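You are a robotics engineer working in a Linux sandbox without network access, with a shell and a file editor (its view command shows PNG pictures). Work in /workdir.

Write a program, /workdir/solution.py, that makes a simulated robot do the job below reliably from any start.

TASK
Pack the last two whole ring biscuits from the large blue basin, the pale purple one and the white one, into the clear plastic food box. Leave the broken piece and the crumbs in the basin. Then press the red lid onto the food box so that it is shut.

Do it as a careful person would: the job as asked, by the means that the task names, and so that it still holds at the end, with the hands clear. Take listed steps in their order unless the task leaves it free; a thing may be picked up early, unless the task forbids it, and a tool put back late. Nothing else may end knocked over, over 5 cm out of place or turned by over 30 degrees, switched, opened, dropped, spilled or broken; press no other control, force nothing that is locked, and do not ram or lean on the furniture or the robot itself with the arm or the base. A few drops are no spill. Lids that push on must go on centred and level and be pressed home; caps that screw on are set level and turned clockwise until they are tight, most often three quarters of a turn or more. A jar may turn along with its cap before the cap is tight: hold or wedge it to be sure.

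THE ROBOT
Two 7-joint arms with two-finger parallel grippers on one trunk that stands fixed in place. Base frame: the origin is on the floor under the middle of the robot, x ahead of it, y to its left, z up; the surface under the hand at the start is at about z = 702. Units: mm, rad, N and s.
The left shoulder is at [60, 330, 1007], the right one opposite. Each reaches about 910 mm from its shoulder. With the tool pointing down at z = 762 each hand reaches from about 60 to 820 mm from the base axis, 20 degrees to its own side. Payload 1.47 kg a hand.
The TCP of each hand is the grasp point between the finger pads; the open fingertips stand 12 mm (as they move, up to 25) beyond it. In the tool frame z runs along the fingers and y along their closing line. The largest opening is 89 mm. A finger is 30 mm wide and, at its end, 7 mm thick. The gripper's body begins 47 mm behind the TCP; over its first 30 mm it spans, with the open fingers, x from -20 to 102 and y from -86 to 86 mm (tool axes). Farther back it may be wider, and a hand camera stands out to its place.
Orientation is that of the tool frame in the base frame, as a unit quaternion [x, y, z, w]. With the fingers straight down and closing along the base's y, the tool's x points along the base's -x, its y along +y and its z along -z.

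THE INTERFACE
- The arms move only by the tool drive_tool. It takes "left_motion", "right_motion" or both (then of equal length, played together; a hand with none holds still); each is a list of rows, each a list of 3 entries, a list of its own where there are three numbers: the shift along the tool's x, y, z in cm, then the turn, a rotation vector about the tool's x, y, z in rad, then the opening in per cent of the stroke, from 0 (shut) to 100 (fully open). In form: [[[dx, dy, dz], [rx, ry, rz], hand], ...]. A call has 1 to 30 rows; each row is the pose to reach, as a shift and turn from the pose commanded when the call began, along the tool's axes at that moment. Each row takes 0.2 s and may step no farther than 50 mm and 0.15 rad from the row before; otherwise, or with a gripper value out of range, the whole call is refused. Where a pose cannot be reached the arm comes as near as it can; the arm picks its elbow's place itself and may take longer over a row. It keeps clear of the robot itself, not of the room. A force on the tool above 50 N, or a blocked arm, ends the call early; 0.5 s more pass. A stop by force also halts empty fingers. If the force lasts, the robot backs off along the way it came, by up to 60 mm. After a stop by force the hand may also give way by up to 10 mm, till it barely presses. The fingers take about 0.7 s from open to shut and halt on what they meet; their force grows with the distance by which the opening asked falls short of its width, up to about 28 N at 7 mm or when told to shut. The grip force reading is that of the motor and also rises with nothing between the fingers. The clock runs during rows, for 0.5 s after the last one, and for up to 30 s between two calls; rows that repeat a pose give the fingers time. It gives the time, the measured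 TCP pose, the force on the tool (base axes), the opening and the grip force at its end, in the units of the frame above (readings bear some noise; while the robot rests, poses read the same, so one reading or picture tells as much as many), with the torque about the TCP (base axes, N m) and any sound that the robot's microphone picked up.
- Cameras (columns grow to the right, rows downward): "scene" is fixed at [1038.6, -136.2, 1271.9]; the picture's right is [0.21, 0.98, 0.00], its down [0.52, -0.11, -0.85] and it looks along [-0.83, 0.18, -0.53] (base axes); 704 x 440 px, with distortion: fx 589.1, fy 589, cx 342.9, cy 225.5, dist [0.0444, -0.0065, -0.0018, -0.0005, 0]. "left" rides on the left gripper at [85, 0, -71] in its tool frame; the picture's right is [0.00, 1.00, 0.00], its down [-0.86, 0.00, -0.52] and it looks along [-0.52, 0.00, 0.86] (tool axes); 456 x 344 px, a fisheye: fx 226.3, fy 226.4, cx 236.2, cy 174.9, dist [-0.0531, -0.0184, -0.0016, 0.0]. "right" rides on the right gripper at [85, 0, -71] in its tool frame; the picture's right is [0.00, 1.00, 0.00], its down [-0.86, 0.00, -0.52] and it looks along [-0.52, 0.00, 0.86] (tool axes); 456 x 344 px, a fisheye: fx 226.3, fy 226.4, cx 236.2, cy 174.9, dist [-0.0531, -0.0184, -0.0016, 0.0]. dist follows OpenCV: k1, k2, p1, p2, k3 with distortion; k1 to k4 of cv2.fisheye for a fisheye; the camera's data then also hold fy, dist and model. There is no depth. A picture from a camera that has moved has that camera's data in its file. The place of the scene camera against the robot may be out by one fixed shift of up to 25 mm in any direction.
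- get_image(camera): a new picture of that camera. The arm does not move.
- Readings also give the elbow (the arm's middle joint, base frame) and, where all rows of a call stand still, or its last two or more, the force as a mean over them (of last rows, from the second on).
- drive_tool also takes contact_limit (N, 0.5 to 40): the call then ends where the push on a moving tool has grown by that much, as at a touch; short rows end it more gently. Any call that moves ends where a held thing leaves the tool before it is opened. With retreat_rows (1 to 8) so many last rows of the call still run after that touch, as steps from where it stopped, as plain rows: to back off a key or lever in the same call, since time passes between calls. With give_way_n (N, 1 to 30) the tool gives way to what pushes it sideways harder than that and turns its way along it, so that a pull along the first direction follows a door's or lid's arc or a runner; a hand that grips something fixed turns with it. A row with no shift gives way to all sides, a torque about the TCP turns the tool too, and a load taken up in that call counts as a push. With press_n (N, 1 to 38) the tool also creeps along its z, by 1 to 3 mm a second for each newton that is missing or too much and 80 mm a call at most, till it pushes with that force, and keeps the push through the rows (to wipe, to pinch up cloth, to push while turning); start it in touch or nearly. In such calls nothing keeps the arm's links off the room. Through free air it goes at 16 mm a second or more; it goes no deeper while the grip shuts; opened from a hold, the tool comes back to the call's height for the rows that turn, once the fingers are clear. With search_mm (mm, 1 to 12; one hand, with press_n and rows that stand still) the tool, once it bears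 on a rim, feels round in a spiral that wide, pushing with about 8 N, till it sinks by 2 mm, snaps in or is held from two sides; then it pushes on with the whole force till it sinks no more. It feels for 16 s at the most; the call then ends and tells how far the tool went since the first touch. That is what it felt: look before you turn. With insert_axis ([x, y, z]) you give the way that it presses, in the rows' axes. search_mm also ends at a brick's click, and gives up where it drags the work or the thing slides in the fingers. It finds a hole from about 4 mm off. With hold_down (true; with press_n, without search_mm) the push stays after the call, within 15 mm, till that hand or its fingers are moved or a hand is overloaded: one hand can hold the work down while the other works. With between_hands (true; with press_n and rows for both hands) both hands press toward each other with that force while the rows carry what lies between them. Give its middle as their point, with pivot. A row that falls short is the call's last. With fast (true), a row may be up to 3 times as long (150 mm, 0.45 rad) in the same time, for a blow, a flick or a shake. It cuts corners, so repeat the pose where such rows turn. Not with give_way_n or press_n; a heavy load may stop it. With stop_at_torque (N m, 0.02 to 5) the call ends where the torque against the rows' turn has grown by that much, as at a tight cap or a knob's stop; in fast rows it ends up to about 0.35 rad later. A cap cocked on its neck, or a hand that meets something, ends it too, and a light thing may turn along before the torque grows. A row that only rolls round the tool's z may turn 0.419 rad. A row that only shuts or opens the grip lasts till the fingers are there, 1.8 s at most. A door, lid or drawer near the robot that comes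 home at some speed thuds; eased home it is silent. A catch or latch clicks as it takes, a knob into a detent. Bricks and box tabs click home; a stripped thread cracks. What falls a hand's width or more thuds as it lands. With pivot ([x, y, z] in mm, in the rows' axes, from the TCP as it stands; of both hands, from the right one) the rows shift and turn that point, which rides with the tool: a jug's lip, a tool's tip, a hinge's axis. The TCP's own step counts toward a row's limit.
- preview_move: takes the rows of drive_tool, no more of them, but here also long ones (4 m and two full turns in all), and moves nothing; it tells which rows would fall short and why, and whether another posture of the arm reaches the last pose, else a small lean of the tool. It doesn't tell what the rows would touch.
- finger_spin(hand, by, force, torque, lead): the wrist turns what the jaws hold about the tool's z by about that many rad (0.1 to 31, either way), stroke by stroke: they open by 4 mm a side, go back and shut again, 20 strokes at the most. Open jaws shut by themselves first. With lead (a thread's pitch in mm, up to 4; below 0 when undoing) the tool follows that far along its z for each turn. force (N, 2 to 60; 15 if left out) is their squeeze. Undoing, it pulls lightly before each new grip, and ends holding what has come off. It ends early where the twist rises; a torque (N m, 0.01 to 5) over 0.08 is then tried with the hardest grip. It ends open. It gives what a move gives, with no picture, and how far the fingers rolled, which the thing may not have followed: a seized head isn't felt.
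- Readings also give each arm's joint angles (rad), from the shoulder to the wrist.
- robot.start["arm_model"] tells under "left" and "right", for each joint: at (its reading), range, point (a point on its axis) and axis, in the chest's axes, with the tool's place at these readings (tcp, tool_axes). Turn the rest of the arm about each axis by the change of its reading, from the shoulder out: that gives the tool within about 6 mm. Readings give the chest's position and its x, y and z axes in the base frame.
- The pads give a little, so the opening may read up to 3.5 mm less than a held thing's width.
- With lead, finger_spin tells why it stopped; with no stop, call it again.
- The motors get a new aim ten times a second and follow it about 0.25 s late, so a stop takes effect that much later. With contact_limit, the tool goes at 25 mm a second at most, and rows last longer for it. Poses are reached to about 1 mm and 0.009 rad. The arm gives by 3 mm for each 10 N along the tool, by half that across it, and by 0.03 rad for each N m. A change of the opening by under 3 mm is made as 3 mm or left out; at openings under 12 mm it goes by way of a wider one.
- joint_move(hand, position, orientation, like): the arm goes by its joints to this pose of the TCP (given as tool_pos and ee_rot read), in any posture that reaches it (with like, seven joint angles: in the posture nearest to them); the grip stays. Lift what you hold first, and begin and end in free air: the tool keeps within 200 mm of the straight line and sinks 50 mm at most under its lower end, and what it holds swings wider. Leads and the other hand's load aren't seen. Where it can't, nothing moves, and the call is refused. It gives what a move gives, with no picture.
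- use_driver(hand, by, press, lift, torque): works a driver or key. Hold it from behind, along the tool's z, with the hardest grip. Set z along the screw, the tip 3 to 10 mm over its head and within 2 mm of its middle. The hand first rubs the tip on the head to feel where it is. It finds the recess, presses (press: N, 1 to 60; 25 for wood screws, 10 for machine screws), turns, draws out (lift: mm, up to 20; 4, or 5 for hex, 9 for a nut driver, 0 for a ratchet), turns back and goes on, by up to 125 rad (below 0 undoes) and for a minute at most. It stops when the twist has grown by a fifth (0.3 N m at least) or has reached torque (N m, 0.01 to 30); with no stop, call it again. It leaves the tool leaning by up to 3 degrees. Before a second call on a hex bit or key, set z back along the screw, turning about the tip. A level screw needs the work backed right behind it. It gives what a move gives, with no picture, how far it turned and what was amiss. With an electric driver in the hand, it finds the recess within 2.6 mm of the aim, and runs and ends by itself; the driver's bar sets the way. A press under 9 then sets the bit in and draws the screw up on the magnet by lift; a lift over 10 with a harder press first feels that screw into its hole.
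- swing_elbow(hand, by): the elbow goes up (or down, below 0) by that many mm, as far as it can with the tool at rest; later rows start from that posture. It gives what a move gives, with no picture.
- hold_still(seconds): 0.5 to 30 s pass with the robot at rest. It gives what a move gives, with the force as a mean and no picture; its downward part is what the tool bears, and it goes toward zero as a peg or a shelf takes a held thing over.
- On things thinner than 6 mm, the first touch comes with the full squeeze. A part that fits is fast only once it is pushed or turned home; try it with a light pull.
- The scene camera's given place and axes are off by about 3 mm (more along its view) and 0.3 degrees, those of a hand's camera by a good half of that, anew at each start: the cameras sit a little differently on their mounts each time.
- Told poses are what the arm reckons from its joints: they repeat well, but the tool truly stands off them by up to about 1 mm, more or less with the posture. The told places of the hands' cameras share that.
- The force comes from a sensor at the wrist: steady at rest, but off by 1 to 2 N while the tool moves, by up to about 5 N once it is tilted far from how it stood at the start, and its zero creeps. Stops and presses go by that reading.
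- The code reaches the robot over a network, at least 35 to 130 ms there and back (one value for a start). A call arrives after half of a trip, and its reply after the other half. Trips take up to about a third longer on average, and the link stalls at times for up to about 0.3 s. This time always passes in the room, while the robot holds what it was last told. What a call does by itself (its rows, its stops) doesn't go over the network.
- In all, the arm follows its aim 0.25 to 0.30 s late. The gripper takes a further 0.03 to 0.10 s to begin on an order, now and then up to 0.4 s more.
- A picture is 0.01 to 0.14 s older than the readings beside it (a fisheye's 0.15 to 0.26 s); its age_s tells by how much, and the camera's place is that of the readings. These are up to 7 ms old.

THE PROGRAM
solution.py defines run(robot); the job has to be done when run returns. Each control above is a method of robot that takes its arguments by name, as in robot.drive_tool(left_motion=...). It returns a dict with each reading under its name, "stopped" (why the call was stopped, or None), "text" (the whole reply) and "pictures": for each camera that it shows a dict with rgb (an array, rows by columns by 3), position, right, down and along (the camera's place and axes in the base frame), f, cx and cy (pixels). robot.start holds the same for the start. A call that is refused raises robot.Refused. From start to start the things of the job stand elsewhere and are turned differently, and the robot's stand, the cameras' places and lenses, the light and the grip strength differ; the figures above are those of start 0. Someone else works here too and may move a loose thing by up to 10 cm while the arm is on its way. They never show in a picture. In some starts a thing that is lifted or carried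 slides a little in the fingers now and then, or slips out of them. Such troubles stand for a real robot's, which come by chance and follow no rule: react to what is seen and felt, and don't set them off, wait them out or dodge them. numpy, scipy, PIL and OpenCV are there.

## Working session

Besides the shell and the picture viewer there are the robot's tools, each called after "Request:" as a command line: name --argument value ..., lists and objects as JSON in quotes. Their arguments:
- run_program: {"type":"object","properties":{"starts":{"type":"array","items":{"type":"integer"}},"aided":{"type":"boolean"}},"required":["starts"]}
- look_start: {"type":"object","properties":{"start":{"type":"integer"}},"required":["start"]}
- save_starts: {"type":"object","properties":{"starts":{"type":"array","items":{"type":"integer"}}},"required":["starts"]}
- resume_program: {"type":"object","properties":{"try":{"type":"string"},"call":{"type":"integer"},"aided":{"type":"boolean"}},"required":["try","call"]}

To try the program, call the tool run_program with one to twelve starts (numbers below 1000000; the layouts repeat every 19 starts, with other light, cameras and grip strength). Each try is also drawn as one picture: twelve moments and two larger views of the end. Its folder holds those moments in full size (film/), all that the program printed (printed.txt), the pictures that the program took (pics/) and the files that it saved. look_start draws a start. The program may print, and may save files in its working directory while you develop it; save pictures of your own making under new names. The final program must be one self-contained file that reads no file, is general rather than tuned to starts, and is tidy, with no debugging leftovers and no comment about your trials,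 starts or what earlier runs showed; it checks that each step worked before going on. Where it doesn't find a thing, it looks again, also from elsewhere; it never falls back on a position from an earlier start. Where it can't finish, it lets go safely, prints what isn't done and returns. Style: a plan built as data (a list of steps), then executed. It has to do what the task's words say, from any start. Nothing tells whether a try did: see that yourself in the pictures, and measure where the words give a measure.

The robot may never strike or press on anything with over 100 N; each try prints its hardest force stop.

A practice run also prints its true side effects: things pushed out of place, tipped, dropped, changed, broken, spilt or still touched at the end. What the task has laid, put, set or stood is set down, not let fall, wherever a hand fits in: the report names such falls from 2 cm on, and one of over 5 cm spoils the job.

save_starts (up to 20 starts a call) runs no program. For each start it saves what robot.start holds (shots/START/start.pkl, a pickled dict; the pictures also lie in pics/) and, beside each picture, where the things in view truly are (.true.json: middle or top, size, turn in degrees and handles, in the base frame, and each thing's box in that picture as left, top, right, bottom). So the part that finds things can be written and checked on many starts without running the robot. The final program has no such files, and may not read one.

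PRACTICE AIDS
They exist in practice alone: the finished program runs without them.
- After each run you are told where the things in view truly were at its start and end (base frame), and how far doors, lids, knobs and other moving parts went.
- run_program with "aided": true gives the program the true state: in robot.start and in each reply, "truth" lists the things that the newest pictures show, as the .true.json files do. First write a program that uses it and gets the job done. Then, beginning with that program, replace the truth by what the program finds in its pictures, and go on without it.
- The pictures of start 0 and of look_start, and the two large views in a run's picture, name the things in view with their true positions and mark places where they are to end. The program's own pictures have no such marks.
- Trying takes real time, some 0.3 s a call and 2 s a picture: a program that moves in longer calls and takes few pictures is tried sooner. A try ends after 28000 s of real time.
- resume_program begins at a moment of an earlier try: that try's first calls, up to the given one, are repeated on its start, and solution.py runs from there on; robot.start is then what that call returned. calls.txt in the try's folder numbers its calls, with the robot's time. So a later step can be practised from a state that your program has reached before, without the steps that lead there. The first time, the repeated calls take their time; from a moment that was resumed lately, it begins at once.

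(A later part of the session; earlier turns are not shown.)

```bash
cd /workdir && cat src/40_fit.py src/50_find.py
```

```text
# ---------------------------------------------------------------- fitting shapes to edges

class Shape:
    """An outline swept along a side profile of (inset, z) pairs, and the image it stands out in."""

    def __init__(self, outline, profile, image, spacing=3.0):
        self.outline = outline
        self.image = image
        self.base, self.normals = outline.samples(spacing)
        self.skin = np.stack([self.base - inset * self.normals + z * UP for inset, z in profile], 1)

    def silhouette(self, view, pose):
        """The points of the shape that form its contour, their pixels and outward directions."""
        skin = pose(self.skin)
        pixels = view.project(skin)
        run = view.project(skin[:, 0] + np.cross(UP, self.normals) @ pose.R.T) - pixels[:, 0]
        outward = np.c_[-run[:, 1], run[:, 0]] / (np.linalg.norm(run, axis=1)[:, None] + 1e-9)
        outward *= np.sign((view.camera.p - pose.p) @ pose.R[:, 2])
        pick = np.arange(len(skin)), np.einsum("nkd,nd->nk", pixels, outward).argmax(axis=1)
        return self.skin[pick], pixels[pick], outward


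Edges = namedtuple("Edges", "view points pixels outward scale in_sight")
Fit = namedtuple("Fit", "pose support in_sight mount")


def find_edges(view, image, shape, pose, reach):
    """The steepest outward drop of the image within reach (mm) of each contour point."""
    points, pixels, outward = shape.silhouette(view, pose)
    scale = view.focal[0] / np.linalg.norm(pose(points) - view.camera.p, axis=1)
    limit = np.maximum(reach * scale, 2.0)
    step = 0.5
    offsets = step * np.arange(-int(limit.max() / step) - 6, int(limit.max() / step) + 7)
    grid = (pixels[:, None] + offsets[:, None] * outward[:, None]).astype(np.float32)
    values = cv2.remap(image, grid, None, cv2.INTER_LINEAR, borderMode=cv2.BORDER_REPLICATE)
    clear = cv2.remap(view.clear, grid, None, cv2.INTER_LINEAR) > 0.99
    drop = -gaussian_filter1d(values, 1.6, axis=1, order=1, mode="nearest") / step
    nearness = np.maximum(1 - 0.5 * (offsets / limit[:, None]) ** 2, 0)
    crest = (drop >= np.roll(drop, 1, axis=1)) & (drop >= np.roll(drop, -1, axis=1))
    nearness *= clear & crest & (np.abs(offsets) <= limit[:, None])
    row = np.arange(len(points))
    best = np.clip((drop * nearness).argmax(axis=1), 1, len(offsets) - 2)
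    before, peak, after = (drop[row, best + k] for k in (-1, 0, 1))
    in_sight = clear[:, len(offsets) // 2]
    good = in_sight & (peak > MIN_EDGE) & (nearness[row, best] > 0)
    offset = offsets[best] + step * 0.5 * (after - before) / np.maximum(2 * peak - before - after, 1e-6)
    pixels = pixels + offset[:, None] * outward
    return Edges(view, points[good], pixels[good], outward[good], scale[good], int(in_sight.sum()))


def nudged(pose, change):
    """The pose shifted by change[:3] and turned about its own origin by change[3:] degrees."""
    return Pose(pose.p + change[:3], Rotation.from_rotvec(change[3:], degrees=True).as_matrix() @ pose.R)


def fit_shape(views, shape, guess, freedom, reaches=(8, 4, 2, 1.5), mount_freedom=(0,) * 6):
    """Fit the shape's contour to the views.

    freedom is the likely error of the guess in x, y, z and about them, and
    mount_freedom that of the camera's seat on the tool. support is the share of
    the contour in sight that lies on an edge.
    """
    spread = np.r_[freedom, mount_freedom].astype(float)
    free = spread > 0
    images = [cv2.GaussianBlur(shape.image(view), (0, 0), 0.7) for view in views]

    def unpack(x):
        change = np.zeros(12)
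        change[free] = x * spread[free]
        return nudged(guess, change[:6]), nudged(Pose(), change[6:])

    def misses(x, edges):
        pose, mount = unpack(x)
        gaps = []
        for e in edges:
            seen = e.view.camera @ mount.inverse() @ e.view.camera.inverse() @ pose
            gaps.append(np.sum((e.view.project(seen(e.points)) - e.pixels) * e.outward, axis=1))
        return np.concatenate(gaps)

    def cost(x, edges, soft):
        gap = misses(x, edges) / soft
        return np.r_[np.sign(gap) * np.sqrt(np.log1p(gap ** 2)), PRIOR_WEIGHT * x]

    x = np.zeros(free.sum())
    for reach in reaches:
        pose, mount = unpack(x)
        edges = [find_edges(v, image, shape, v.camera @ mount.inverse() @ v.camera.inverse() @ pose, reach)
                 for v, image in zip(views, images)]
        x = least_squares(cost, x, args=(edges, max(0.4, reach / 4)), max_nfev=20).x
    pose, mount = unpack(x)
    allowed = np.maximum(1.0, 0.9 * np.concatenate([e.scale for e in edges]))
    in_sight = sum(e.in_sight for e in edges)
    support = np.sum(np.abs(misses(x, edges)) < allowed) / max(in_sight, 1)
    return Fit(pose, float(support), in_sight / (len(views) * len(shape.base)), mount)


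# ---------------------------------------------------------------- finding the things

BOX = Shape(Outline(162, 90, 24), [(0.7, 0), (0, -1), (0, -3)], View.brightness)
LID = Shape(Outline(170, 98.2, 30), [(1.5, 0), (0.4, -0.5), (0, -1.5), (0, -17)], View.redness)
BASIN = Outline(291, 191, 40)
BASIN_FLOOR = Outline(178, 116, 14)
TABLE = 702
BOX_TOP = TABLE + 61
BASIN_TOP = TABLE + 83
LID_HEIGHT = 27
LID_ON_BOX = BOX_TOP + 8.3
PANEL_DEPTH = 4
RING_RADIUS = 17
LID_GUESSES = [(TABLE + LID_HEIGHT, "x", 0), (LID_ON_BOX, "x", 0)] + [
    (z, axis, lean) for z in (BOX_TOP - 5, BOX_TOP + 20) for lean in (25, -25, 50, -50) for axis in "xy"]
ON_LEVEL = (10, 10, 2, 0, 0, 6)


def is_sound(fit, in_sight=0.6):
    return fit.support > 0.72 and fit.in_sight > in_sight


def likely_boxes(view, z):
    """The two poses at which the box's rim best matches a top view at that height."""
    step = 2.0
    grid = level_grid(view.tool.p, 340, z, step)
    top, seen = view.sample(np.log(view.brightness() + 0.2), grid)
    coloured, _ = view.sample(view.is_red() | view.is_light_blue(), grid)
    top = cv2.GaussianBlur(top, (0, 0), 0.8)
    slope = np.dstack(np.gradient(top)[::-1])
    slope *= (seen / (np.linalg.norm(slope, axis=2) + 0.04))[..., None]
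    allowed = cv2.blur(coloured, (25, 25)) < 0.5
    points, normals = BOX.outline.samples(step)
    matches = []
    for yaw in np.arange(-90, 90, 3.0):
        axes = turn("z", yaw)
        kernel = np.zeros((91, 91, 2), np.float32)
        for inset, weight in ((0, -1.0), (6, 0.6)):
            cells = np.round((points - inset * normals) @ axes.T / step).astype(int) + 45
            np.add.at(kernel, (cells[:, 1], cells[:, 0]), weight * (normals @ axes.T)[:, :2] / len(points))
        score = allowed * sum(cv2.filter2D(slope[..., k], -1, kernel[..., k], borderType=cv2.BORDER_CONSTANT)
                              for k in (0, 1))
        cell = np.unravel_index(score.argmax(), score.shape)
        matches.append((score[cell], yaw, cell))
    return [level_pose(grid[cell], yaw) for score, yaw, cell in sorted(matches)[-2:] if score > 0.45]


def find_box(view):
    for z in (BOX_TOP, BOX_TOP - 6, BOX_TOP + 6):
        fits = [fit_shape([view], BOX, guess, ON_LEVEL, (4, 2, 1.5)) for guess in likely_boxes(view, z)]
        if any(map(is_sound, fits)):
            return max(filter(is_sound, fits), key=lambda fit: fit.support)
    return None


def patches(view, mask, z, smallest):
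    """The mask's patches in a top view, largest first, as (pose, length, width, area)."""
    step = 2.0
    grid = level_grid(view.tool.p, 450, z, step)
    top, seen = view.sample(mask, grid)
    top = cv2.morphologyEx(((top > 0.5) & seen).astype(np.uint8), cv2.MORPH_OPEN, np.ones((3, 3), np.uint8))
    contours, _ = cv2.findContours(top, cv2.RETR_EXTERNAL, cv2.CHAIN_APPROX_SIMPLE)
    found = []
    for contour in sorted(contours, key=cv2.contourArea, reverse=True):
        area = cv2.contourArea(contour) * step ** 2
        if area > smallest:
            middle, (a, b), angle = cv2.minAreaRect(contour)
            pose = level_pose(grid[0, 0] + step * at_height(middle, 0), wrap(angle + 90 * (a < b), 180))
            found.append((pose, step * max(a, b), step * min(a, b), area))
    return found


def find_basin(view):
    for green_share in (0.56, 0.6, 0.52, 0.64):
        for pose, length, width, _ in patches(view, view.is_light_blue(green_share), BASIN_TOP - 2, 30000):
            if np.all(np.abs([length, width] - 2 * BASIN.half) < 20):
                return pose.at_height(BASIN_TOP)
    return None


def spot_lid(view):
    """A rough, level pose of the nearest red patch that could be the lid."""
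    likely = [pose for pose, length, width, area in patches(view, view.is_red(), TABLE + LID_HEIGHT, 3000)
              if 100 < length < 320 and width > 25 and area > 0.65 * length * width]
    return min(likely, key=lambda pose: flat_distance(pose.p, view.tool.p), default=None)


def fit_lid(views, rough):
    """The lid's full pose: flat on the table if that fits, else the best of other heights and leans."""
    fits = []
    for z, axis, lean in LID_GUESSES:
        ray = rough.p - views[0].camera.p
        guess = Pose(rough.p + ray * (z - rough.p[2]) / ray[2], rough.R @ turn(axis, lean))
        fits.append(fit_shape(views, LID, guess, (15, 15, 15, 10, 10, 10), (14, 8, 4, 2, 1.5)))
        if fits[-1].support > 0.88:
            break
    return max(fits, key=lambda fit: fit.support)


Ring = namedtuple("Ring", "point score purple whole")


def is_whole_ring(rgb, pale, apart):
    """Pale all the way round a darker hole, and of no strong colour; apart is the distance from its middle."""
    body = (apart > 8) & (apart < 14)
    ground = np.median(pale[(apart > RING_RADIUS + 2) & (apart < RING_RADIUS + 6)])
    level = (pale - ground) / max(np.median(pale[body]) - ground, 1e-3)
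    colour = rgb[body].mean(axis=0)
    return np.mean(level[body] > 0.5) > 0.925 and level[apart < 6].min() < 0.8 and colour.min() > 0.55 * colour.max()


def find_rings(view, middle, reach, z):
    """The pale, ring-like things near a point, the clearest first."""
    border = RING_RADIUS + 7
    grid = level_grid(middle, reach + border, z, 1.0)
    rgb, seen = view.sample(view.rgb, grid)
    rgb = cv2.GaussianBlur(rgb, (0, 0), 1.0)
    red, blue = np.log(rgb[..., 0] + 15), np.log(rgb[..., 2] + 15)
    pale = np.minimum(red, blue)
    icing = pale - 0.5 * np.maximum(blue - red - 0.1, 0)
    size = len(pale) - 2 * border
    angles = np.linspace(0, 2 * np.pi, 24, endpoint=False)

    def circle(image, radius):
        corners = border + np.round(radius * np.c_[np.sin(angles), np.cos(angles)]).astype(int)
        return np.array([image[i:i + size, j:j + size] for i, j in corners])

    body = (circle(icing, 10) + circle(icing, 12.5)) / 2
    around = circle(icing, RING_RADIUS + 4)
    closed = np.sort(body, axis=0)[2] - np.median(around, axis=0)
    free = np.sort(body - around, axis=0)[5]
    score = np.minimum(closed, free) * circle(seen, RING_RADIUS).all(axis=0)
    score = np.pad(cv2.GaussianBlur(score, (0, 0), 1.0), border)
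    rings = []
    while score.max() > MIN_RING_SCORE:
        best = float(score.max())
        apart = np.linalg.norm(grid - grid[np.unravel_index(score.argmax(), score.shape)], axis=2)
        weight = np.maximum(score - 0.6 * best, 0) * (apart < 7)
        r, g, b = rgb[(apart > 8) & (apart < 13)].mean(axis=0)
        rings.append(Ring(np.tensordot(weight, grid, 2) / weight.sum(), best, float((r + b) / (2 * g + 1)),
                          is_whole_ring(rgb, pale, apart)))
        score[apart < 22] = 0
    return rings
```

```bash
cd /workdir && cat src/60_hand.py src/90_plan.py
```

```text
# ---------------------------------------------------------------- moving a hand

class Trouble(Exception):
    """A step has not worked."""


class Link:
    """Calls the robot, and keeps its newest readings and what it has heard."""

    def __init__(self, robot):
        self.robot = robot
        self.readings = robot.start
        self.heard = []

    def call(self, control, **arguments):
        try:
            reply = getattr(self.robot, control)(**arguments)
        except self.robot.Refused as refusal:
            raise Trouble(f"{control} was refused: {refusal}") from refusal
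        if "left_tool_pos" in reply:
            self.readings = reply
        if reply.get("heard"):
            self.heard.append(str(reply["heard"]))
        dbg_call(control, arguments, reply)  #D
        return reply


class Hand:
    STROKE = 88.8
    SAFE_HEIGHT = BASIN_TOP + 45

    def __init__(self, link, side):
        self.link = link
        self.side = side
        self.sign = 1 if side == "left" else -1
        self.shoulder = np.array(link.readings["arm_model"][side]["point"][0], float)
        self.asked = self.STROKE
        self.mount = Pose()
        self.cramped = False

    def reading(self, name):
        return self.link.readings[f"{self.side}_{name}"]

    @property
    def pose(self):
        return Pose(self.reading("tool_pos"), Rotation.from_quat(self.reading("ee_rot")).as_matrix())

    def holds(self):
        return self.reading("width") > max(self.asked, 1.0) and self.reading("grip_force") > 1.2

    def bearing(self, point):
        return float(np.degrees(np.arctan2(point[1] - self.shoulder[1], point[0] - self.shoulder[0])))

    def wrist(self, pose):
        """How far the last joint is wound at this pose; its stops are near 0 and 360."""
        m = pose.R @ FINGERS_DOWN
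        yaw = np.degrees(np.arctan2(m[1, 0] - m[0, 1], m[0, 0] + m[1, 1]))
        return (self.sign * (yaw - self.bearing(pose.p)) + 10) % 360 - 10

    def yaw_for(self, point, wrist):
        return self.bearing(point) + self.sign * wrist

    def can_turn_to(self, pose):
        return 25 < self.wrist(pose) < 325

    def path(self, goal, pace, start=None):
        """Eased poses to the goal, turning the way that keeps off the wrist's stops."""
        start = start or self.pose
        swing = self.yaw_for(goal.p, self.wrist(goal)) - self.yaw_for(start.p, self.wrist(start))
        unswung = Pose(goal.p, turn("z", -swing) @ goal.R)
        angle = np.hypot(swing, start.angle_to(unswung))
        count = int(1.3 * max(np.linalg.norm(goal.p - start.p) / pace, angle / 7.5)) + 1
        ticks = (np.arange(count) + 0.5) / count
        speed = np.minimum(0.2, np.minimum(ticks, 1 - ticks))
        poses = []
        for share in np.cumsum(speed) / speed.sum():
            between = start.toward(unswung, share)
            poses.append(Pose(between.p, turn("z", share * swing) @ between.R))
        return poses

    def drive(self, steps, **options):
        """One call; steps are poses relative to the tool. Returns why it stopped, if it did."""
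        opening = float(np.clip(100 * self.asked / self.STROKE, 0, 100))
        rows = [[(s.p / 10).tolist(), Rotation.from_matrix(s.R).as_rotvec().tolist(), opening] for s in steps]
        return self.link.call("drive_tool", **{f"{self.side}_motion": rows}, **options)["stopped"]

    def follow(self, poses, **options):
        start = self.pose
        while poses:
            count = next((k for k, pose in enumerate(poses[:30]) if k and start.angle_to(pose) > 165), 30)
            leg, poses = poses[:count], poses[count:]
            stopped = self.drive([start.inverse() @ pose for pose in leg], **options)
            if stopped:
                return stopped
            start = leg[-1]
        return None

    def go_through(self, poses, **options):
        stopped = self.follow(poses + poses[-1:], **options)
        if stopped:
            raise Trouble(stopped)
        if np.linalg.norm(self.pose.p - poses[-1].p) > 6 or self.pose.angle_to(poses[-1]) > 3:
            self.cramped = True
            raise Trouble(f"the {self.side} hand fell short of {poses[-1].p.round()}")

    def move(self, goal, pace=35, **options):
        self.go_through(self.path(goal, pace), **options)

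    def rise(self):
        if self.pose.p[2] < self.SAFE_HEIGHT - 3:
            self.move(self.pose.at_height(self.SAFE_HEIGHT), pace=20)

    def travel(self, goal):
        """Go up, across above the things on the table, and down."""
        if self.cramped:
            self.cramped = False
            self.rest()
        self.rise()
        self.move(goal.at_height(max(goal.p[2], self.SAFE_HEIGHT)))
        if goal.p[2] < self.SAFE_HEIGHT:
            self.move(goal, pace=5, contact_limit=6)

    def touch(self, goal, force=2.0):
        """Creep toward the goal; True if something was met on the way."""
        start = self.pose
        count = int(np.linalg.norm(goal.p - start.p) / 0.9) + 1
        poses = [start.toward(goal, (k + 1) / count) for k in range(count)]
        return bool(self.follow(poses, contact_limit=force))

    def press(self, force):
        """Push along the fingers with that force for three seconds, and back off."""
        self.drive([Pose()] * 15, press_n=force)
        dbg("pressed", (self.pose.p, self.reading("contact_force")))  #D
        self.drive([Pose((0, 0, -5 * k)) for k in range(1, 8)])

    def set_opening(self, opening):
        self.asked = opening
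        self.drive([Pose()] * 2)

    def let_go(self):
        """Set down what the hand holds, straight below it, and lift the hand clear."""
        if self.holds():
            self.touch(self.pose.at_height(TABLE + 15))
            self.set_opening(self.reading("width") + 6)
        self.rise()
        self.asked = self.STROKE

    def look(self):
        self.link.call("hold_still", seconds=0.5)
        picture = self.link.call("get_image", camera=self.side)["pictures"][self.side]
        dbg_pic(self, picture)  #D
        return View(picture, self.pose, max(self.reading("width"), 0), self.mount)

    def viewpoint(self, point, distance, wrist):
        """The tool's pose that shows a point from that far above, clear of the fingers."""
        tool = tool_down(point, self.yaw_for(point, wrist))
        return tool @ Pose(np.array([0.33 * distance, 0, -distance]) - CAMERA_SEAT)

    def look_at(self, point, distance, wrist=None):
        wrist = np.clip(self.wrist(self.pose) if wrist is None else wrist, 35, 315)
        self.travel(self.viewpoint(point, distance, wrist))
        return self.look()

    def lookouts(self):
        """High poses that together show this hand's part of the table; the first is its rest."""
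        points = [(x, self.sign * y, TABLE + 290) for x, y in LOOKOUTS]
        return [tool_down(point, self.yaw_for(point, 35)) for point in points]

    def straighten(self, pose):
        """Take up the working posture, elbow up, at a pose in free air."""
        self.link.call("joint_move", hand=self.side, position=pose.p.tolist(),
                       orientation=Rotation.from_matrix(pose.R).as_quat().tolist(), like=ELBOW_UP)

    def rest(self):
        pose = self.lookouts()[0]
        if np.linalg.norm(self.pose.p - pose.p) > 6:
            self.travel(pose)
            self.straighten(pose)


# ---------------------------------------------------------------- the plan

# A step is tried up to `tries` times; with `step_back`, the step before it is redone between tries.
Step = namedtuple("Step", "aim action arguments tries step_back", defaults=[False])

PLAN = [
    Step("bring the arms into their working posture", Job.ready_arms, {}, 2),
    Step("find the basin, the lid and the box", Job.survey, {}, 3),
    Step("calibrate the right camera", Job.calibrate, {"side": "right", "wrists": (45, 120, 195)}, 3),
    Step("calibrate the left camera", Job.calibrate, {"side": "left", "wrists": (195, 120, 45)}, 3),
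    Step("pack the first ring biscuit", Job.pack_ring, {"count": 1}, 6),
    Step("pack the second ring biscuit", Job.pack_ring, {"count": 2}, 6),
    Step("lay the lid on the box", Job.lay_lid, {}, 12),
    Step("press the lid shut", Job.press_lid, {}, 3, step_back=True),
    Step("take the hands away", Job.withdraw, {}, 3),
]


def carry_out(job, number):
    """True if that step of the plan has worked within its tries."""
    step = PLAN[number]
    for tried in range(step.tries):
        if tried and step.step_back and not carry_out(job, number - 1):
            break
        try:
            dbg("STEP", (step.aim, job.link.readings["time_s"]))  #D
            step.action(job, **step.arguments)
            return True
        except Trouble as trouble:
            print(f"Trying to {step.aim}: {trouble}")
            dbg("TROUBLE", str(trouble))  #D
    return False


def run(robot):
    job = Job(robot)
    for number, step in enumerate(PLAN):
        if not carry_out(job, number):
            carry_out(job, len(PLAN) - 1)
            print("Not done: " + "; ".join(s.aim for s in PLAN[number:-1] or [step]))
            return
    print("Done: both ring biscuits are in the food box, and its lid has snapped shut.")
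```

```bash
cd /workdir && cat src/70_job.py
```

```text
# ---------------------------------------------------------------- the job

RING_OPENING = 44
# The jaws move by no less than 3 mm, so the finer steps go by way of a wider opening.
RING_SQUEEZE = (40.8, 37.6, 34.4, 31.2, 34.4, 30.5, 33.7, 29.8, 33.0, 29.1)
# Pairs of the hand's pitch and how far the pads' middle is set off the ring's.
RING_PITCHES = ((0, 0), (0, 5), (10, 3), (18, 4), (28, 2))
PINCH_LEAN = 14
PINCH_OPENING = 27
RIM_WIDTH = 12.8
SKIRT_DEPTH = 17
PRESS_FORCES = (26, 36)

# The lid fits too closely to be lowered straight on. One end tab, and then the far
# side's skirt, are hooked over the box and keep drawing it into line while the lid is
# levelled. Then the box is slid back to its place and the lid is lowered onto it.
HOOKING = [
    # rows, along, across, height, dip of the end, dip of the side
    (0, 5.0, 5.0, 28, 4, 0),
    (7, 5.0, 5.0, 18, 4, 0),
    (6, -4.0, 5.0, 18, 4, 0),
    (6, -5.0, 5.0, 14, 0, 3),
    (2, -3.6, 5.0, 14, 0, 3),
    (6, -3.6, 5.0, 11, 0, 10),
    (5, -3.6, -2.0, 11, 0, 10),
    (3, -3.6, -3.0, 8, 0, 7),
    (8, -3.6, -9.0, 3.5, 0, 2.5),
    (2, -3.6, -9.5, 3, 0, 0),
    (8, 0.0, 0.0, 3, 0, 0),
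    (10, 0.0, 0.0, -6, 0, 0),
]


def hooking_way(side):
    """The lid's poses relative to its seat while it is hooked on, held by that side."""
    table = np.array(HOOKING, float)
    ends = np.cumsum(table[:, 0])
    poses = []
    for row in range(int(ends[-1]) + 1):
        along, across, height, end_dip, side_dip = (np.interp(row, ends, column) for column in table.T[1:])
        skirt = Pose((along, -side * across, height - SKIRT_DEPTH), turn("y", end_dip) @ turn("x", side * side_dip))
        poses.append(skirt @ Pose(SKIRT_DEPTH * UP))
    return poses


def pinch_on_lid(side, facing, opening, inner_tip):
    """The tool's pose in the lid's frame, astride the raised rim of a long side.

    The hand leans outward, so that the outer fingertip bears on the skirt while
    the inner one stands on the sunken panel, inner_tip from the lid's middle.
    """
    axes = turn("x", -side * PINCH_LEAN) @ turn("z", facing) @ FINGERS_DOWN
    outward = axes[:, 1] * np.sign(axes[1, 1]) * side
    tip = np.array([0, side * inner_tip, -PANEL_DEPTH])
    return Pose(tip + outward * opening / 2 - axes[:, 2] * finger_reach(opening), axes)


def is_seated(lid):
    return abs(lid.p[2] - LID_ON_BOX) < 4 and lid.tilt < 4


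def is_on_table(lid):
    return abs(lid.p[2] - TABLE - LID_HEIGHT) < 4 and lid.tilt < 6


class Job:
    def __init__(self, robot):
        self.link = Link(robot)
        self.left = Hand(self.link, "left")
        self.right = Hand(self.link, "right")
        self.box = self.basin = self.lid = None
        self.ring_grip = self.ring_home = None
        self.lid_grip = self.lid_home = None
        self.failed_grips = []
        self.pressed_in_vain = False

    # ---- looking

    def search(self, hand, finder, name):
        """What the finder sees from where the hand is, or else from one of its lookouts."""
        for lookout in [None] + hand.lookouts()[::-1]:
            if lookout:
                hand.travel(lookout)
            found = finder(hand.look())
            if found:
                return found
        raise Trouble(f"the {name} is not in sight")

    def see_box(self, hand, wrist=None):
        """Find the box afresh from close above it, and return that view."""
        for _ in range(3):
            view = hand.look_at(self.box.p, 160, wrist)
            fit = find_box(view)
            if fit and flat_distance(fit.pose.p, self.box.p) < 20:
                self.box = fit.pose
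                dbg("box", fit)  #D
                return view
            self.box = (fit or self.search(hand, find_box, "food box")).pose
        raise Trouble("the food box cannot be measured")

    def see_basin(self):
        if self.basin:
            self.left.travel(self.left.viewpoint(self.basin.p, 260, 40))
        self.basin = self.search(self.left, find_basin, "basin")

    def see_lid(self):
        """Find the lid afresh from two sides."""
        hand = self.right
        for _ in range(3):
            self.lid = self.lid or self.search(hand, spot_lid, "lid")
            first = hand.look_at(self.lid.p, 200)
            rough = spot_lid(first)
            if rough:
                hand.travel(hand.viewpoint(rough.p, 200, hand.wrist(hand.pose)).shifted((0, -50, 0)))
                fit = fit_lid([first, hand.look()], rough)
                dbg("lid", fit)  #D
                if is_sound(fit):
                    self.lid = fit.pose
                    return
            self.lid = rough
        raise Trouble("the lid cannot be measured")

    def ground(self, points, margin):
        """The height of the table, basin or box under each point, with these grown by a margin."""
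        local = self.basin.inverse()(points)
        wall = np.interp(BASIN_FLOOR.outside_by(local) + margin, [0, 14], [TABLE, BASIN_TOP])
        height = np.where(BASIN.outside_by(local) < margin, wall, TABLE)
        on_box = BOX.outline.outside_by(self.box.inverse()(points)) < margin
        return np.where(on_box, np.maximum(height, BOX_TOP), height)

    def room(self, points):
        """The sideways room that these points have, up to 8 mm; below 0 if they would collide."""
        free = [m for m in range(-6, 9, 2) if np.all(np.maximum(points[:, 2], TABLE) >= self.ground(points, m))]
        return max(free) if free and points[:, 2].min() > TABLE - 5 else -20

    def times_failed(self, grip):
        """How often the tool has come away empty from about this pose."""
        return sum(flat_distance(grip.p, other.p) < 25 and grip.angle_to(other) < 35 for other in self.failed_grips)

    # ---- getting ready

    def ready_arms(self):
        for hand in (self.left, self.right):
            hand.straighten(hand.lookouts()[1])

    def survey(self):
        self.see_basin()
        self.lid = self.lid_home = self.search(self.right, spot_lid, "lid")
        self.left.rest()
        self.box = self.search(self.right, find_box, "food box").pose

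    def calibrate(self, side, wrists):
        """Learn how the camera sits on its hand from views of the box at several turns."""
        hand, other = (self.left, self.right) if side == "left" else (self.right, self.left)
        other.rest()
        views = [self.see_box(hand, wrist) for wrist in wrists]
        fit = fit_shape(views, BOX, self.box.at_height(BOX_TOP), (10, 10, 0, 0, 0, 5),
                        mount_freedom=(2, 2, 4, 0.2, 0.2, 0.2))
        dbg("box", fit)  #D
        if not is_sound(fit):
            raise Trouble("the views of the box disagree")
        hand.mount = hand.mount @ fit.mount

    # ---- the biscuits

    def is_in_box(self, point):
        return BOX.outline.outside_by(self.box.inverse()(point)) < -15

    def packed_rings(self, expected):
        """The rings' places in the box's frame; if there are too few, it is seen from other sides too."""
        for wrist in (None, 50, 130, 210):
            view = self.see_box(self.left, wrist)
            rings = [r for r in find_rings(view, self.box.p, 80, TABLE + 14) if r.whole and self.is_in_box(r.point)]
            dbg("packed", rings)  #D
            if len(rings) >= expected:
                break
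        return [self.box.inverse()(ring.point) for ring in rings]

    def loose_ring(self):
        """A whole ring in the basin, the purple one first, or else one on the table nearby."""
        self.see_basin()
        between = (self.basin.p + self.box.p) / 2
        around = [between + (x, y, 0) for x, y in ((0, 0), (90, -20), (60, -120), (-50, -120))]
        looks = [(self.basin.p, wrist, self.basin.p, 130) for wrist in (60, 160)]
        for spot, wrist, middle, reach in looks + [(spot, 60, between, 220) for spot in around]:
            view = self.left.look_at(at_height(spot, TABLE), 215, wrist)
            rings = [r for r in find_rings(view, middle, reach, TABLE + 13) if r.whole and not self.is_in_box(r.point)]
            dbg("rings", rings)  #D
            if rings:
                return max(rings, key=lambda ring: ring.purple), view
        raise Trouble("no loose ring biscuit is in sight")

    def choose_ring_grip(self, ring, view):
        """The tool's pose relative to the ring's foot that best clears walls, crumbs and the other ring."""
        foot = at_height(ring.point, TABLE + 3)
        grid = level_grid(foot, 50, TABLE + 8, 2.0)
        pale, _ = view.sample(view.rgb.min(axis=2), grid)
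        apart = np.linalg.norm((grid - foot)[..., :2], axis=2)
        clutter = grid[(apart > RING_RADIUS + 4) & (pale > 0.75 * np.median(pale[apart < 13]))]
        hull = hand_hull(RING_OPENING)

        def merit(grip):
            tool = grip.shifted(foot)
            near = np.abs(tool.inverse()(clutter))
            trodden = np.sum((near[:, 0] < 18) & (near[:, 1] < RING_OPENING / 2 + 10))
            return (self.room(tool(hull)) - min(trodden, 15) * 0.4 - (180 - tool.tilt) * 0.25
                    - 30 * abs(tool.R[2, 1]) - 0.2 * abs(grip.inverse()(8 * UP)[0])
                    - abs(self.left.wrist(tool) - 90) * 0.008 - 4 * self.times_failed(tool))

        grips = []
        for (pitch, off_centre), roll, yaw in product(RING_PITCHES, (0, -8, 8), range(0, 360, 10)):
            tip = tool_down((1.5 + 0.21 * pitch + 0.45 * abs(roll)) * UP, yaw, pitch) @ Pose(R=turn("x", roll))
            grips.append(tip @ Pose((off_centre, 0, -finger_reach(2 * RING_RADIUS))))
        grip = max((g for g in grips if self.left.can_turn_to(g.shifted(foot))), key=merit)
        dbg("grip", (merit(grip), self.room(grip.shifted(foot)(hull)), 180 - grip.tilt, self.left.wrist(grip.shifted(foot))))  #D
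        return grip

    def confirm_ring(self, ring):
        """The ring as seen from just above it; it has to be there, unless a wall is in the way."""
        view = self.left.look()
        closer = find_rings(view, ring.point, 12, TABLE + 13)
        dbg("rings", closer)  #D
        if closer and flat_distance(closer[0].point, ring.point) < 7:
            return closer[0]
        sight = np.linspace(ring.point, view.camera.p, 30)
        if np.all(sight[:, 2] > self.ground(sight, RING_RADIUS)):
            raise Trouble("the ring is no longer where it was seen")
        return ring

    def squeeze_ring(self):
        """Close in short steps, so that the jaws meet the ring gently, until the grip is just firm."""
        hand = self.left
        for opening in RING_SQUEEZE:
            hand.set_opening(opening)
            dbg("squeeze", (opening, hand.reading("width"), hand.reading("grip_force")))  #D
            if hand.holds() and hand.reading("grip_force") > 3:
                return
        hand.set_opening(RING_OPENING)
        raise Trouble("the fingers closed on nothing")

    def pick_ring(self):
        hand = self.left
        ring, view = self.loose_ring()
        self.ring_grip = self.choose_ring_grip(ring, view)
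        self.failed_grips.append(self.ring_grip.shifted(ring.point))
        hand.asked = RING_OPENING
        hand.travel(self.ring_grip.shifted(at_height(ring.point, TABLE + 45)))
        grip = self.ring_grip.shifted(at_height(self.confirm_ring(ring).point, TABLE + 3))
        hand.move(grip.shifted(16 * UP), pace=5, contact_limit=4)
        hand.touch(grip.shifted(-8 * UP))
        dbg("floor", hand.pose.p - grip.p)  #D
        if hand.pose.p[2] > grip.p[2] + 2:
            raise Trouble("the fingers stopped above the ring")
        hand.move(hand.pose.shifted(2 * UP))
        self.squeeze_ring()
        self.failed_grips.pop()
        self.ring_home = hand.pose.at_height(hand.SAFE_HEIGHT)
        hand.rise()

    def place_ring(self, packed):
        """Set the held ring down in the freer half of the box, the jaws along the box."""
        hand = self.left

        def release_pose():
            feet = [at_height(self.box((x, 0, 0)), TABLE + 4) for x in (-23, 23)]
            foot = max(feet, key=lambda f: min([flat_distance(f, self.box(p)) for p in packed], default=f[0]))
            turns = [level_pose(foot, self.box.yaw + yaw - self.ring_grip.yaw) for yaw in (90, 270)]
            return min((t @ self.ring_grip for t in turns if hand.can_turn_to(t @ self.ring_grip)),
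                       key=lambda pose: abs(hand.wrist(pose) - hand.wrist(hand.pose)))

        for _ in range(4):
            aim = release_pose()
            hand.travel(aim.at_height(hand.SAFE_HEIGHT))
            found = self.search(hand, find_box, "food box").pose
            self.box = level_pose(found.p, self.box.yaw + wrap(found.yaw - self.box.yaw, 180))
            dbg("box", self.box)  #D
            if flat_distance(release_pose().p, aim.p) < 10:
                break
        if not hand.holds():
            raise Trouble("the ring slipped from the fingers")
        goal = release_pose()
        hand.travel(goal.shifted(18 * UP))
        touched = hand.touch(goal.shifted(-6 * UP))
        dbg("set", (hand.pose.p - goal.p, hand.reading("grip_force")))  #D
        if not touched:
            raise Trouble("the ring met no floor")
        hand.set_opening(hand.reading("width") + 5)
        hand.rise()

    def pack_ring(self, count):
        """Bring the number of whole rings in the box up to count."""
        hand = self.left
        hand.rise()
        if not hand.holds():
            hand.asked = hand.STROKE
        packed = self.packed_rings(count - 1)
        if len(packed) >= count:
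            return
        if not hand.holds():
            self.pick_ring()
        self.place_ring(packed)
        hand.asked = hand.STROKE
        if len(self.packed_rings(count)) < count:
            raise Trouble("the ring is not seen in the box")

    # ---- the lid

    def choose_pinch(self):
        """The lid's side to pinch, the hand's facing, and the lid's yaw on the box."""
        hand, hull = self.right, hand_hull(PINCH_OPENING)

        def merit(choice):
            side, facing, yaw = choice
            pinch = pinch_on_lid(side, facing, PINCH_OPENING, 32)
            take, lay = self.lid @ pinch, level_pose(at_height(self.box.p, LID_ON_BOX), yaw) @ pinch
            if not (hand.can_turn_to(take) and hand.can_turn_to(lay)):
                return -np.inf
            return (self.room(take(hull)) + self.room(lay(hull)) - abs(hand.wrist(take) - hand.wrist(lay)) / 45
                    - abs(hand.wrist(take) - 120) / 200 - flat_distance(lay.p, hand.shoulder) / 60
                    - (180 - take.tilt) / 5 - 8 * self.times_failed(take))

        return max(((side, facing, self.box.yaw + half) for side in (-1, 1) for facing in (0, 180)
                    for half in (0, 180)), key=merit)

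    def pinch_lid(self, side, facing):
        hand = self.right
        astride = pinch_on_lid(side, facing, PINCH_OPENING, 32)
        self.failed_grips.append(self.lid @ astride)
        hand.asked = PINCH_OPENING
        hand.travel(self.lid @ astride.shifted(25 * UP))
        fit = fit_shape([hand.look()], LID, self.lid, (8, 8, 1, 1, 1, 4))
        dbg("lid", fit)  #D
        if not is_sound(fit):
            raise Trouble("the lid is no longer where it was seen")
        self.lid = fit.pose
        hand.move(self.lid @ astride.shifted(7 * UP), pace=5, contact_limit=4)
        hand.touch(self.lid @ astride.shifted(-4 * UP))
        sunk = self.lid.inverse()(hand.pose.p)[2] - astride.p[2]
        closing = pinch_on_lid(side, facing, RIM_WIDTH, 36.5).shifted((sunk + 0.5) * UP)
        hand.asked = RIM_WIDTH + 3
        hand.move(self.lid @ closing, pace=1.5)
        hand.set_opening(0)
        self.lid_grip = hand.pose.inverse() @ self.lid
        dbg("pinch", (sunk, hand.reading("width"), hand.reading("grip_force")))  #D
        if abs(hand.reading("width") - RIM_WIDTH) > 3:
            hand.set_opening(PINCH_OPENING)
            raise Trouble("the fingers missed the lid's rim")
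        self.failed_grips.pop()

    def see_held_lid(self):
        """Measure afresh how the lid sits in the fingers."""
        view = self.right.look()
        fit = max((fit_shape([view], LID, view.tool @ self.lid_grip, (5,) * 6, reaches)
                   for reaches in [(4, 2, 1.5), (12, 8, 4, 2, 1.5), (24, 16, 12, 8, 4, 2, 1.5)]),
                  key=lambda fit: fit.support)
        dbg("lid", fit)  #D
        if not (self.right.holds() and is_sound(fit, 0.5)):
            raise Trouble("the lid has slipped")
        self.lid, self.lid_grip = fit.pose, view.tool.inverse() @ fit.pose

    def carry_lid(self, goal):
        """Take the held lid to above the goal, only as high as the things on its way require."""
        hand = self.right
        underside = self.lid_grip(np.vstack([LID.base, LID.base / 2]) - LID_HEIGHT * UP)
        way = hand.path(goal @ self.lid_grip.inverse(), 15)
        lifts = [np.max(self.ground(pose(underside), 8) - pose(underside)[:, 2]) + 8 for pose in way]
        heights = np.maximum.accumulate([pose.p[2] + lift for pose, lift in zip(way, lifts)])
        poses = [hand.pose]
        for k, pose in enumerate(way):
            z = max(height - 10 * max(ahead - 2, 0) for ahead, height in enumerate(heights[k:]))
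            if z > poses[-1].p[2] + 12:
                poses += hand.path(poses[-1].at_height(z), 10, poses[-1])
            poses.append(pose.at_height(max(z, poses[-1].p[2])))
        self.lid = None
        hand.go_through(poses[1:])

    def put_lid_back(self):
        if self.right.holds():
            self.carry_lid(self.lid_home)
        self.right.let_go()

    def hook_lid(self, seat, side):
        hand = self.right
        way = [seat @ pose for pose in hooking_way(side)]
        for _ in range(2):
            self.see_held_lid()
            hand.move(way[0] @ self.lid_grip.inverse(), pace=4, contact_limit=4)
        touched = hand.follow([pose @ self.lid_grip.inverse() for pose in way[1:]], contact_limit=2.5)
        dbg("down", seat.inverse() @ hand.pose @ self.lid_grip)  #D
        self.see_held_lid()
        if not (touched and is_seated(self.lid)):
            raise Trouble("the lid has not gone over the box's rim")

    def lay_lid(self):
        hand = self.right
        self.put_lid_back()
        self.left.rest()
        self.see_lid()
        if self.has_snapped() or is_seated(self.lid) and not self.pressed_in_vain:
            return
        side, facing, yaw = self.choose_pinch()
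        if is_on_table(self.lid):
            self.lid_home = self.lid
            self.see_box(hand, hand.wrist(tool_down(self.box.p, yaw + facing)))
        self.pinch_lid(side, facing)
        self.pressed_in_vain = False
        seat = level_pose(at_height(self.box.p, LID_ON_BOX), yaw + wrap(self.box.yaw - yaw, 180))
        self.carry_lid(seat)
        self.hook_lid(seat, side)
        self.box = level_pose(at_height(self.lid.p, BOX_TOP), self.lid.yaw)
        hand.set_opening(RIM_WIDTH + 8)
        hand.rise()

    def has_snapped(self):
        return any("snap" in sound for sound in self.link.heard)

    def press_lid(self):
        """Press the middle of the lid with the shut fingers until it snaps, and see that it stays down."""
        hand = self.right
        hand.let_go()
        self.see_lid()
        if not is_seated(self.lid):
            raise Trouble("the lid does not lie level on the box")
        hand.asked = 0
        panel = self.lid((0, 0, finger_reach(0) - PANEL_DEPTH))
        on_panel = min((tool_down(panel, self.lid.yaw + half) for half in (0, 180)),
                       key=lambda pose: abs(hand.wrist(pose) - 175))
        for force in PRESS_FORCES:
            hand.travel(on_panel.shifted(4 * UP))
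            hand.press(force)
            if self.has_snapped():
                break
        else:
            self.pressed_in_vain = True
            raise Trouble("the lid did not snap")
        hand.let_go()
        self.see_lid()
        if not is_seated(self.lid):
            self.link.heard.clear()
            raise Trouble("the lid has not stayed down")

    # ---- ending

    def withdraw(self):
        """Put back anything that is still held, and take both hands away."""
        if self.left.holds():
            self.left.travel(self.ring_home)
        self.left.let_go()
        self.left.rest()
        self.put_lid_back()
        self.right.rest()
```

Request:
run_program --starts '[1,5,7,9,12,17]' --aided true

```text
start 1: the program ran to its end; ended at 317 s after 223 calls; force stops 0; side effects: none; picture: runs/040_start1/film.png
truly, at the start (base frame, mm): ring biscuit middle [595.0, 210.0, 712.0], turned -90.0 degrees; food box middle [450.0, 39.0, 732.0], turned -176.0 degrees; ring biscuit middle [535.0, 200.0, 711.0], turned -90.0 degrees; large serving basin middle [550.0, 210.0, 743.0], turned -90.0 degrees; broken biscuit middle [498.0, 242.0, 709.0], turned -92.0 degrees; icing crumb middle [486.0, 259.0, 708.0], turned -92.0 degrees; icing crumb middle [495.0, 215.0, 707.0], turned -92.0 degrees; icing crumb middle [502.0, 260.0, 708.0], turned -93.0 degrees; lid middle [550.0, -180.0, 720.0], turned -90.0 degrees; taped biscuit carton middle [856.0, 211.0, 822.0], turned -88.0 degrees
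truly, at the end (base frame, mm): ring biscuit middle [473.0, 38.0, 713.0], turned 109.0 degrees; food box middle [450.0, 39.0, 732.0], turned -176.0 degrees; ring biscuit middle [480.0, 119.0, 791.0], turned -94.0 degrees; icing crumb middle [486.0, 259.0, 708.0], turned -92.0 degrees; icing crumb middle [502.0, 260.0, 708.0], turned -93.0 degrees; large serving basin middle [550.0, 210.0, 743.0], turned -90.0 degrees; broken biscuit middle [498.0, 242.0, 709.0], turned -92.0 degrees; icing crumb middle [493.0, 218.0, 707.0], turned -84.0 degrees; lid middle [550.0, -180.0, 720.0], turned -90.0 degrees; tongs middle [525.0, -690.0, 717.0], turned 2.0 degrees
Trying to pack the first ring biscuit: injected
Trying to pack the second ring biscuit: injected
Trying to pack the second ring biscuit: no loose ring biscuit is in sight
Trying to pack the second ring biscuit: no loose ring biscuit is in sight
Trying to pack the second ring biscuit: no loose ring biscuit is in sight
Trying to pack the second ring biscuit: no loose ring biscuit is in sight
Trying to pack the second ring biscuit: no loose ring biscuit is in sight
Not done: pack the second ring biscuit

start 5: the program ran to its end; ended at 227 s after 137 calls; force stops 0; side effects: none; picture: runs/040_start5/film.png
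truly, at the start (base frame, mm): ring biscuit middle [595.0, 260.0, 712.0], turned -90.0 degrees; food box middle [548.0, 63.0, 732.0], turned -145.0 degrees; ring biscuit middle [535.0, 250.0, 711.0], turned -90.0 degrees; lid middle [550.0, -130.0, 720.0], turned -90.0 degrees; large serving basin middle [550.0, 260.0, 743.0], turned -90.0 degrees; icing crumb middle [495.0, 265.0, 707.0], turned -92.0 degrees; icing crumb middle [480.0, 288.0, 707.0], turned -92.0 degrees; broken biscuit middle [498.0, 292.0, 709.0], turned -92.0 degrees
truly, at the end (base frame, mm): ring biscuit middle [572.0, 76.0, 713.0], turned -101.0 degrees; food box middle [548.0, 63.0, 732.0], turned -145.0 degrees; ring biscuit middle [530.0, 49.0, 712.0], turned -45.0 degrees; large serving basin middle [550.0, 260.0, 743.0], turned -90.0 degrees; icing crumb middle [486.0, 309.0, 708.0], turned -92.0 degrees; icing crumb middle [480.0, 288.0, 707.0], turned -92.0 degrees; broken biscuit middle [498.0, 292.0, 709.0], turned -92.0 degrees; icing crumb middle [495.0, 265.0, 707.0], turned -92.0 degrees; lid middle [550.0, -130.0, 720.0], turned -90.0 degrees; tongs middle [525.0, -640.0, 717.0], turned 2.0 degrees
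Trying to pack the first ring biscuit: injected
Trying to pack the second ring biscuit: injected
Done: both ring biscuits are in the food box, and its lid has snapped shut.

start 7: the program ran to its end; ended at 355 s after 231 calls; force stops 0; side effects: none; picture: runs/040_start7/film.png
truly, at the start (base frame, mm): ring biscuit middle [595.0, 210.0, 712.0], turned -90.0 degrees; food box middle [484.0, 23.0, 732.0], turned -8.0 degrees; ring biscuit middle [535.0, 200.0, 711.0], turned -90.0 degrees; large serving basin middle [550.0, 210.0, 743.0], turned -90.0 degrees; icing crumb middle [486.0, 259.0, 708.0], turned -92.0 degrees; lid middle [550.0, -180.0, 720.0], turned -90.0 degrees; icing crumb middle [502.0, 260.0, 708.0], turned -93.0 degrees; broken biscuit middle [498.0, 242.0, 709.0], turned -92.0 degrees; icing crumb middle [495.0, 215.0, 707.0], turned -92.0 degrees
truly, at the end (base frame, mm): ring biscuit middle [508.0, 19.0, 713.0], turned -112.0 degrees; food box middle [485.0, 23.0, 732.0], turned -8.0 degrees; ring biscuit middle [496.0, 126.0, 708.0], turned -82.0 degrees; icing crumb middle [486.0, 259.0, 708.0], turned -92.0 degrees; icing crumb middle [502.0, 260.0, 708.0], turned -93.0 degrees; icing crumb middle [481.0, 248.0, 707.0], turned -92.0 degrees; large serving basin middle [550.0, 209.0, 743.0], turned -90.0 degrees; icing crumb middle [480.0, 238.0, 707.0], turned -92.0 degrees; broken biscuit middle [498.0, 241.0, 709.0], turned -92.0 degrees; icing crumb middle [495.0, 214.0, 707.0], turned -92.0 degrees; lid middle [550.0, -180.0, 720.0], turned -90.0 degrees; tongs middle [525.0, -690.0, 717.0], turned 2.0 degrees
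Trying to pack the first ring biscuit: injected
Trying to pack the second ring biscuit: injected
Trying to pack the second ring biscuit: the fingers stopped above the ring
Trying to pack the second ring biscuit: the fingers stopped above the ring
Trying to pack the second ring biscuit: no loose ring biscuit is in sight
Trying to pack the second ring biscuit: no loose ring biscuit is in sight
Trying to pack the second ring biscuit: the fingers stopped above the ring
Not done: pack the second ring biscuit

start 9: the program ran to its end; ended at 304 s after 223 calls; force stops 0; side effects: none; picture: runs/040_start9/film.png
truly, at the start (base frame, mm): ring biscuit middle [645.0, 260.0, 712.0], turned -90.0 degrees; food box middle [501.0, 99.0, 732.0], turned 2.0 degrees; ring biscuit middle [585.0, 250.0, 711.0], turned -90.0 degrees; lid middle [600.0, -130.0, 720.0], turned -90.0 degrees; large serving basin middle [600.0, 260.0, 743.0], turned -90.0 degrees; icing crumb middle [536.0, 310.0, 708.0], turned -92.0 degrees; icing crumb middle [552.0, 310.0, 708.0], turned -93.0 degrees; broken biscuit middle [548.0, 292.0, 709.0], turned -92.0 degrees; icing crumb middle [545.0, 265.0, 707.0], turned -92.0 degrees
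truly, at the end (base frame, mm): ring biscuit middle [559.0, 149.0, 775.0], turned -47.0 degrees; food box middle [501.0, 99.0, 732.0], turned 2.0 degrees; ring biscuit middle [524.0, 99.0, 712.0], turned -77.0 degrees; icing crumb middle [536.0, 310.0, 708.0], turned -92.0 degrees; icing crumb middle [552.0, 310.0, 708.0], turned -93.0 degrees; broken biscuit middle [548.0, 292.0, 709.0], turned -92.0 degrees; large serving basin middle [600.0, 260.0, 743.0], turned -90.0 degrees; icing crumb middle [545.0, 265.0, 707.0], turned -92.0 degrees; lid middle [600.0, -130.0, 720.0], turned -90.0 degrees; tongs middle [576.0, -640.0, 717.0], turned 2.0 degrees
Trying to pack the first ring biscuit: injected
Trying to pack the second ring biscuit: no loose ring biscuit is in sight
Trying to pack the second ring biscuit: no loose ring biscuit is in sight
Trying to pack the second ring biscuit: no loose ring biscuit is in sight
Trying to pack the second ring biscuit: no loose ring biscuit is in sight
Trying to pack the second ring biscuit: no loose ring biscuit is in sight
Trying to pack the second ring biscuit: no loose ring biscuit is in sight
Not done: pack the second ring biscuit

start 12: the program ran to its end; ended at 449 s after 262 calls; force stops 0; side effects: none; picture: runs/040_start12/film.png
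truly, at the start (base frame, mm): ring biscuit middle [595.0, 160.0, 712.0], turned -90.0 degrees; food box middle [507.0, -25.0, 732.0], turned 169.0 degrees; ring biscuit middle [535.0, 150.0, 711.0], turned -90.0 degrees; large serving basin middle [550.0, 160.0, 743.0], turned -90.0 degrees; icing crumb middle [495.0, 165.0, 707.0], turned -92.0 degrees; broken biscuit middle [498.0, 192.0, 709.0], turned -92.0 degrees; icing crumb middle [486.0, 209.0, 708.0], turned -92.0 degrees; lid middle [550.0, -230.0, 720.0], turned -90.0 degrees
truly, at the end (base frame, mm): ring biscuit middle [528.0, -32.0, 713.0], turned 88.0 degrees; food box middle [507.0, -25.0, 732.0], turned 169.0 degrees; ring biscuit middle [513.0, 63.0, 708.0], turned -172.0 degrees; lid middle [550.0, -230.0, 720.0], turned -90.0 degrees; icing crumb middle [485.0, 204.0, 708.0], turned -91.0 degrees; icing crumb middle [501.0, 205.0, 708.0], turned -92.0 degrees; icing crumb middle [479.0, 194.0, 707.0], turned -92.0 degrees; icing crumb middle [479.0, 183.0, 707.0], turned -91.0 degrees; broken biscuit middle [497.0, 187.0, 709.0], turned -92.0 degrees; large serving basin middle [549.0, 155.0, 743.0], turned -89.0 degrees; icing crumb middle [494.0, 159.0, 707.0], turned -90.0 degrees; serving spoon middle [551.0, 696.0, 718.0], turned -89.0 degrees
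Trying to pack the first ring biscuit: injected
Trying to pack the first ring biscuit: the fingers stopped above the ring
Trying to pack the first ring biscuit: the fingers stopped above the ring
Trying to pack the first ring biscuit: the fingers stopped above the ring
Trying to pack the first ring biscuit: the fingers stopped above the ring
Trying to pack the second ring biscuit: injected
Trying to pack the second ring biscuit: stopped in row 8 (left hand): the force on the tool changed by as much as was asked; the commanded pose now lies on the row's line, as far along as the tool got
Trying to pack the second ring biscuit: stopped in row 9 (left hand): the force on the tool changed by as much as was asked; the commanded pose now lies on the row's line, as far along as the tool got
Trying to pack the second ring biscuit: stopped in row 9 (left hand): the force on the tool changed by as much as was asked; the commanded pose now lies on the row's line, as far along as the tool got
Trying to pack the second ring biscuit: stopped in row 9 (left hand): the force on the tool changed by as much as was asked; the commanded pose now lies on the row's line, as far along as the tool got
Trying to pack the second ring biscuit: stopped in row 10 (left hand): the force on the tool changed by as much as was asked; the commanded pose now lies on the row's line, as far along as the tool got
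Not done: pack the second ring biscuit

start 17: the program ran to its end; ended at 321 s after 224 calls; force stops 0; side effects: none; picture: runs/040_start17/film.png
truly, at the start (base frame, mm): ring biscuit middle [545.0, 160.0, 712.0], turned -90.0 degrees; food box middle [456.0, -43.0, 732.0], turned 143.0 degrees; ring biscuit middle [485.0, 150.0, 711.0], turned -90.0 degrees; large serving basin middle [500.0, 160.0, 743.0], turned -90.0 degrees; broken biscuit middle [448.0, 192.0, 709.0], turned -92.0 degrees; icing crumb middle [445.0, 165.0, 707.0], turned -92.0 degrees; icing crumb middle [436.0, 209.0, 708.0], turned -92.0 degrees; lid middle [500.0, -230.0, 720.0], turned -90.0 degrees; taped biscuit carton middle [806.0, 161.0, 822.0], turned -88.0 degrees
truly, at the end (base frame, mm): ring biscuit middle [470.0, -61.0, 713.0], turned -120.0 degrees; food box middle [456.0, -43.0, 732.0], turned 143.0 degrees; ring biscuit middle [465.0, 76.0, 791.0], turned -100.0 degrees; lid middle [500.0, -230.0, 720.0], turned -90.0 degrees; icing crumb middle [436.0, 209.0, 708.0], turned -92.0 degrees; large serving basin middle [500.0, 160.0, 743.0], turned -90.0 degrees; broken biscuit middle [448.0, 192.0, 709.0], turned -92.0 degrees; icing crumb middle [445.0, 165.0, 707.0], turned -92.0 degrees; serving spoon middle [501.0, 696.0, 718.0], turned -89.0 degrees; crumpled film bag middle [733.0, 467.0, 710.0], its own corners [[692.0, 413.0, 710.0], [761.0, 406.0, 711.0], [773.0, 516.0, 709.0], [703.0, 523.0, 709.0]], 100% lying open
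Trying to pack the first ring biscuit: injected
Trying to pack the second ring biscuit: injected
Trying to pack the second ring biscuit: no loose ring biscuit is in sight
Trying to pack the second ring biscuit: no loose ring biscuit is in sight
Trying to pack the second ring biscuit: no loose ring biscuit is in sight
Trying to pack the second ring biscuit: no loose ring biscuit is in sight
Trying to pack the second ring biscuit: no loose ring biscuit is in sight
Not done: pack the second ring biscuit
```

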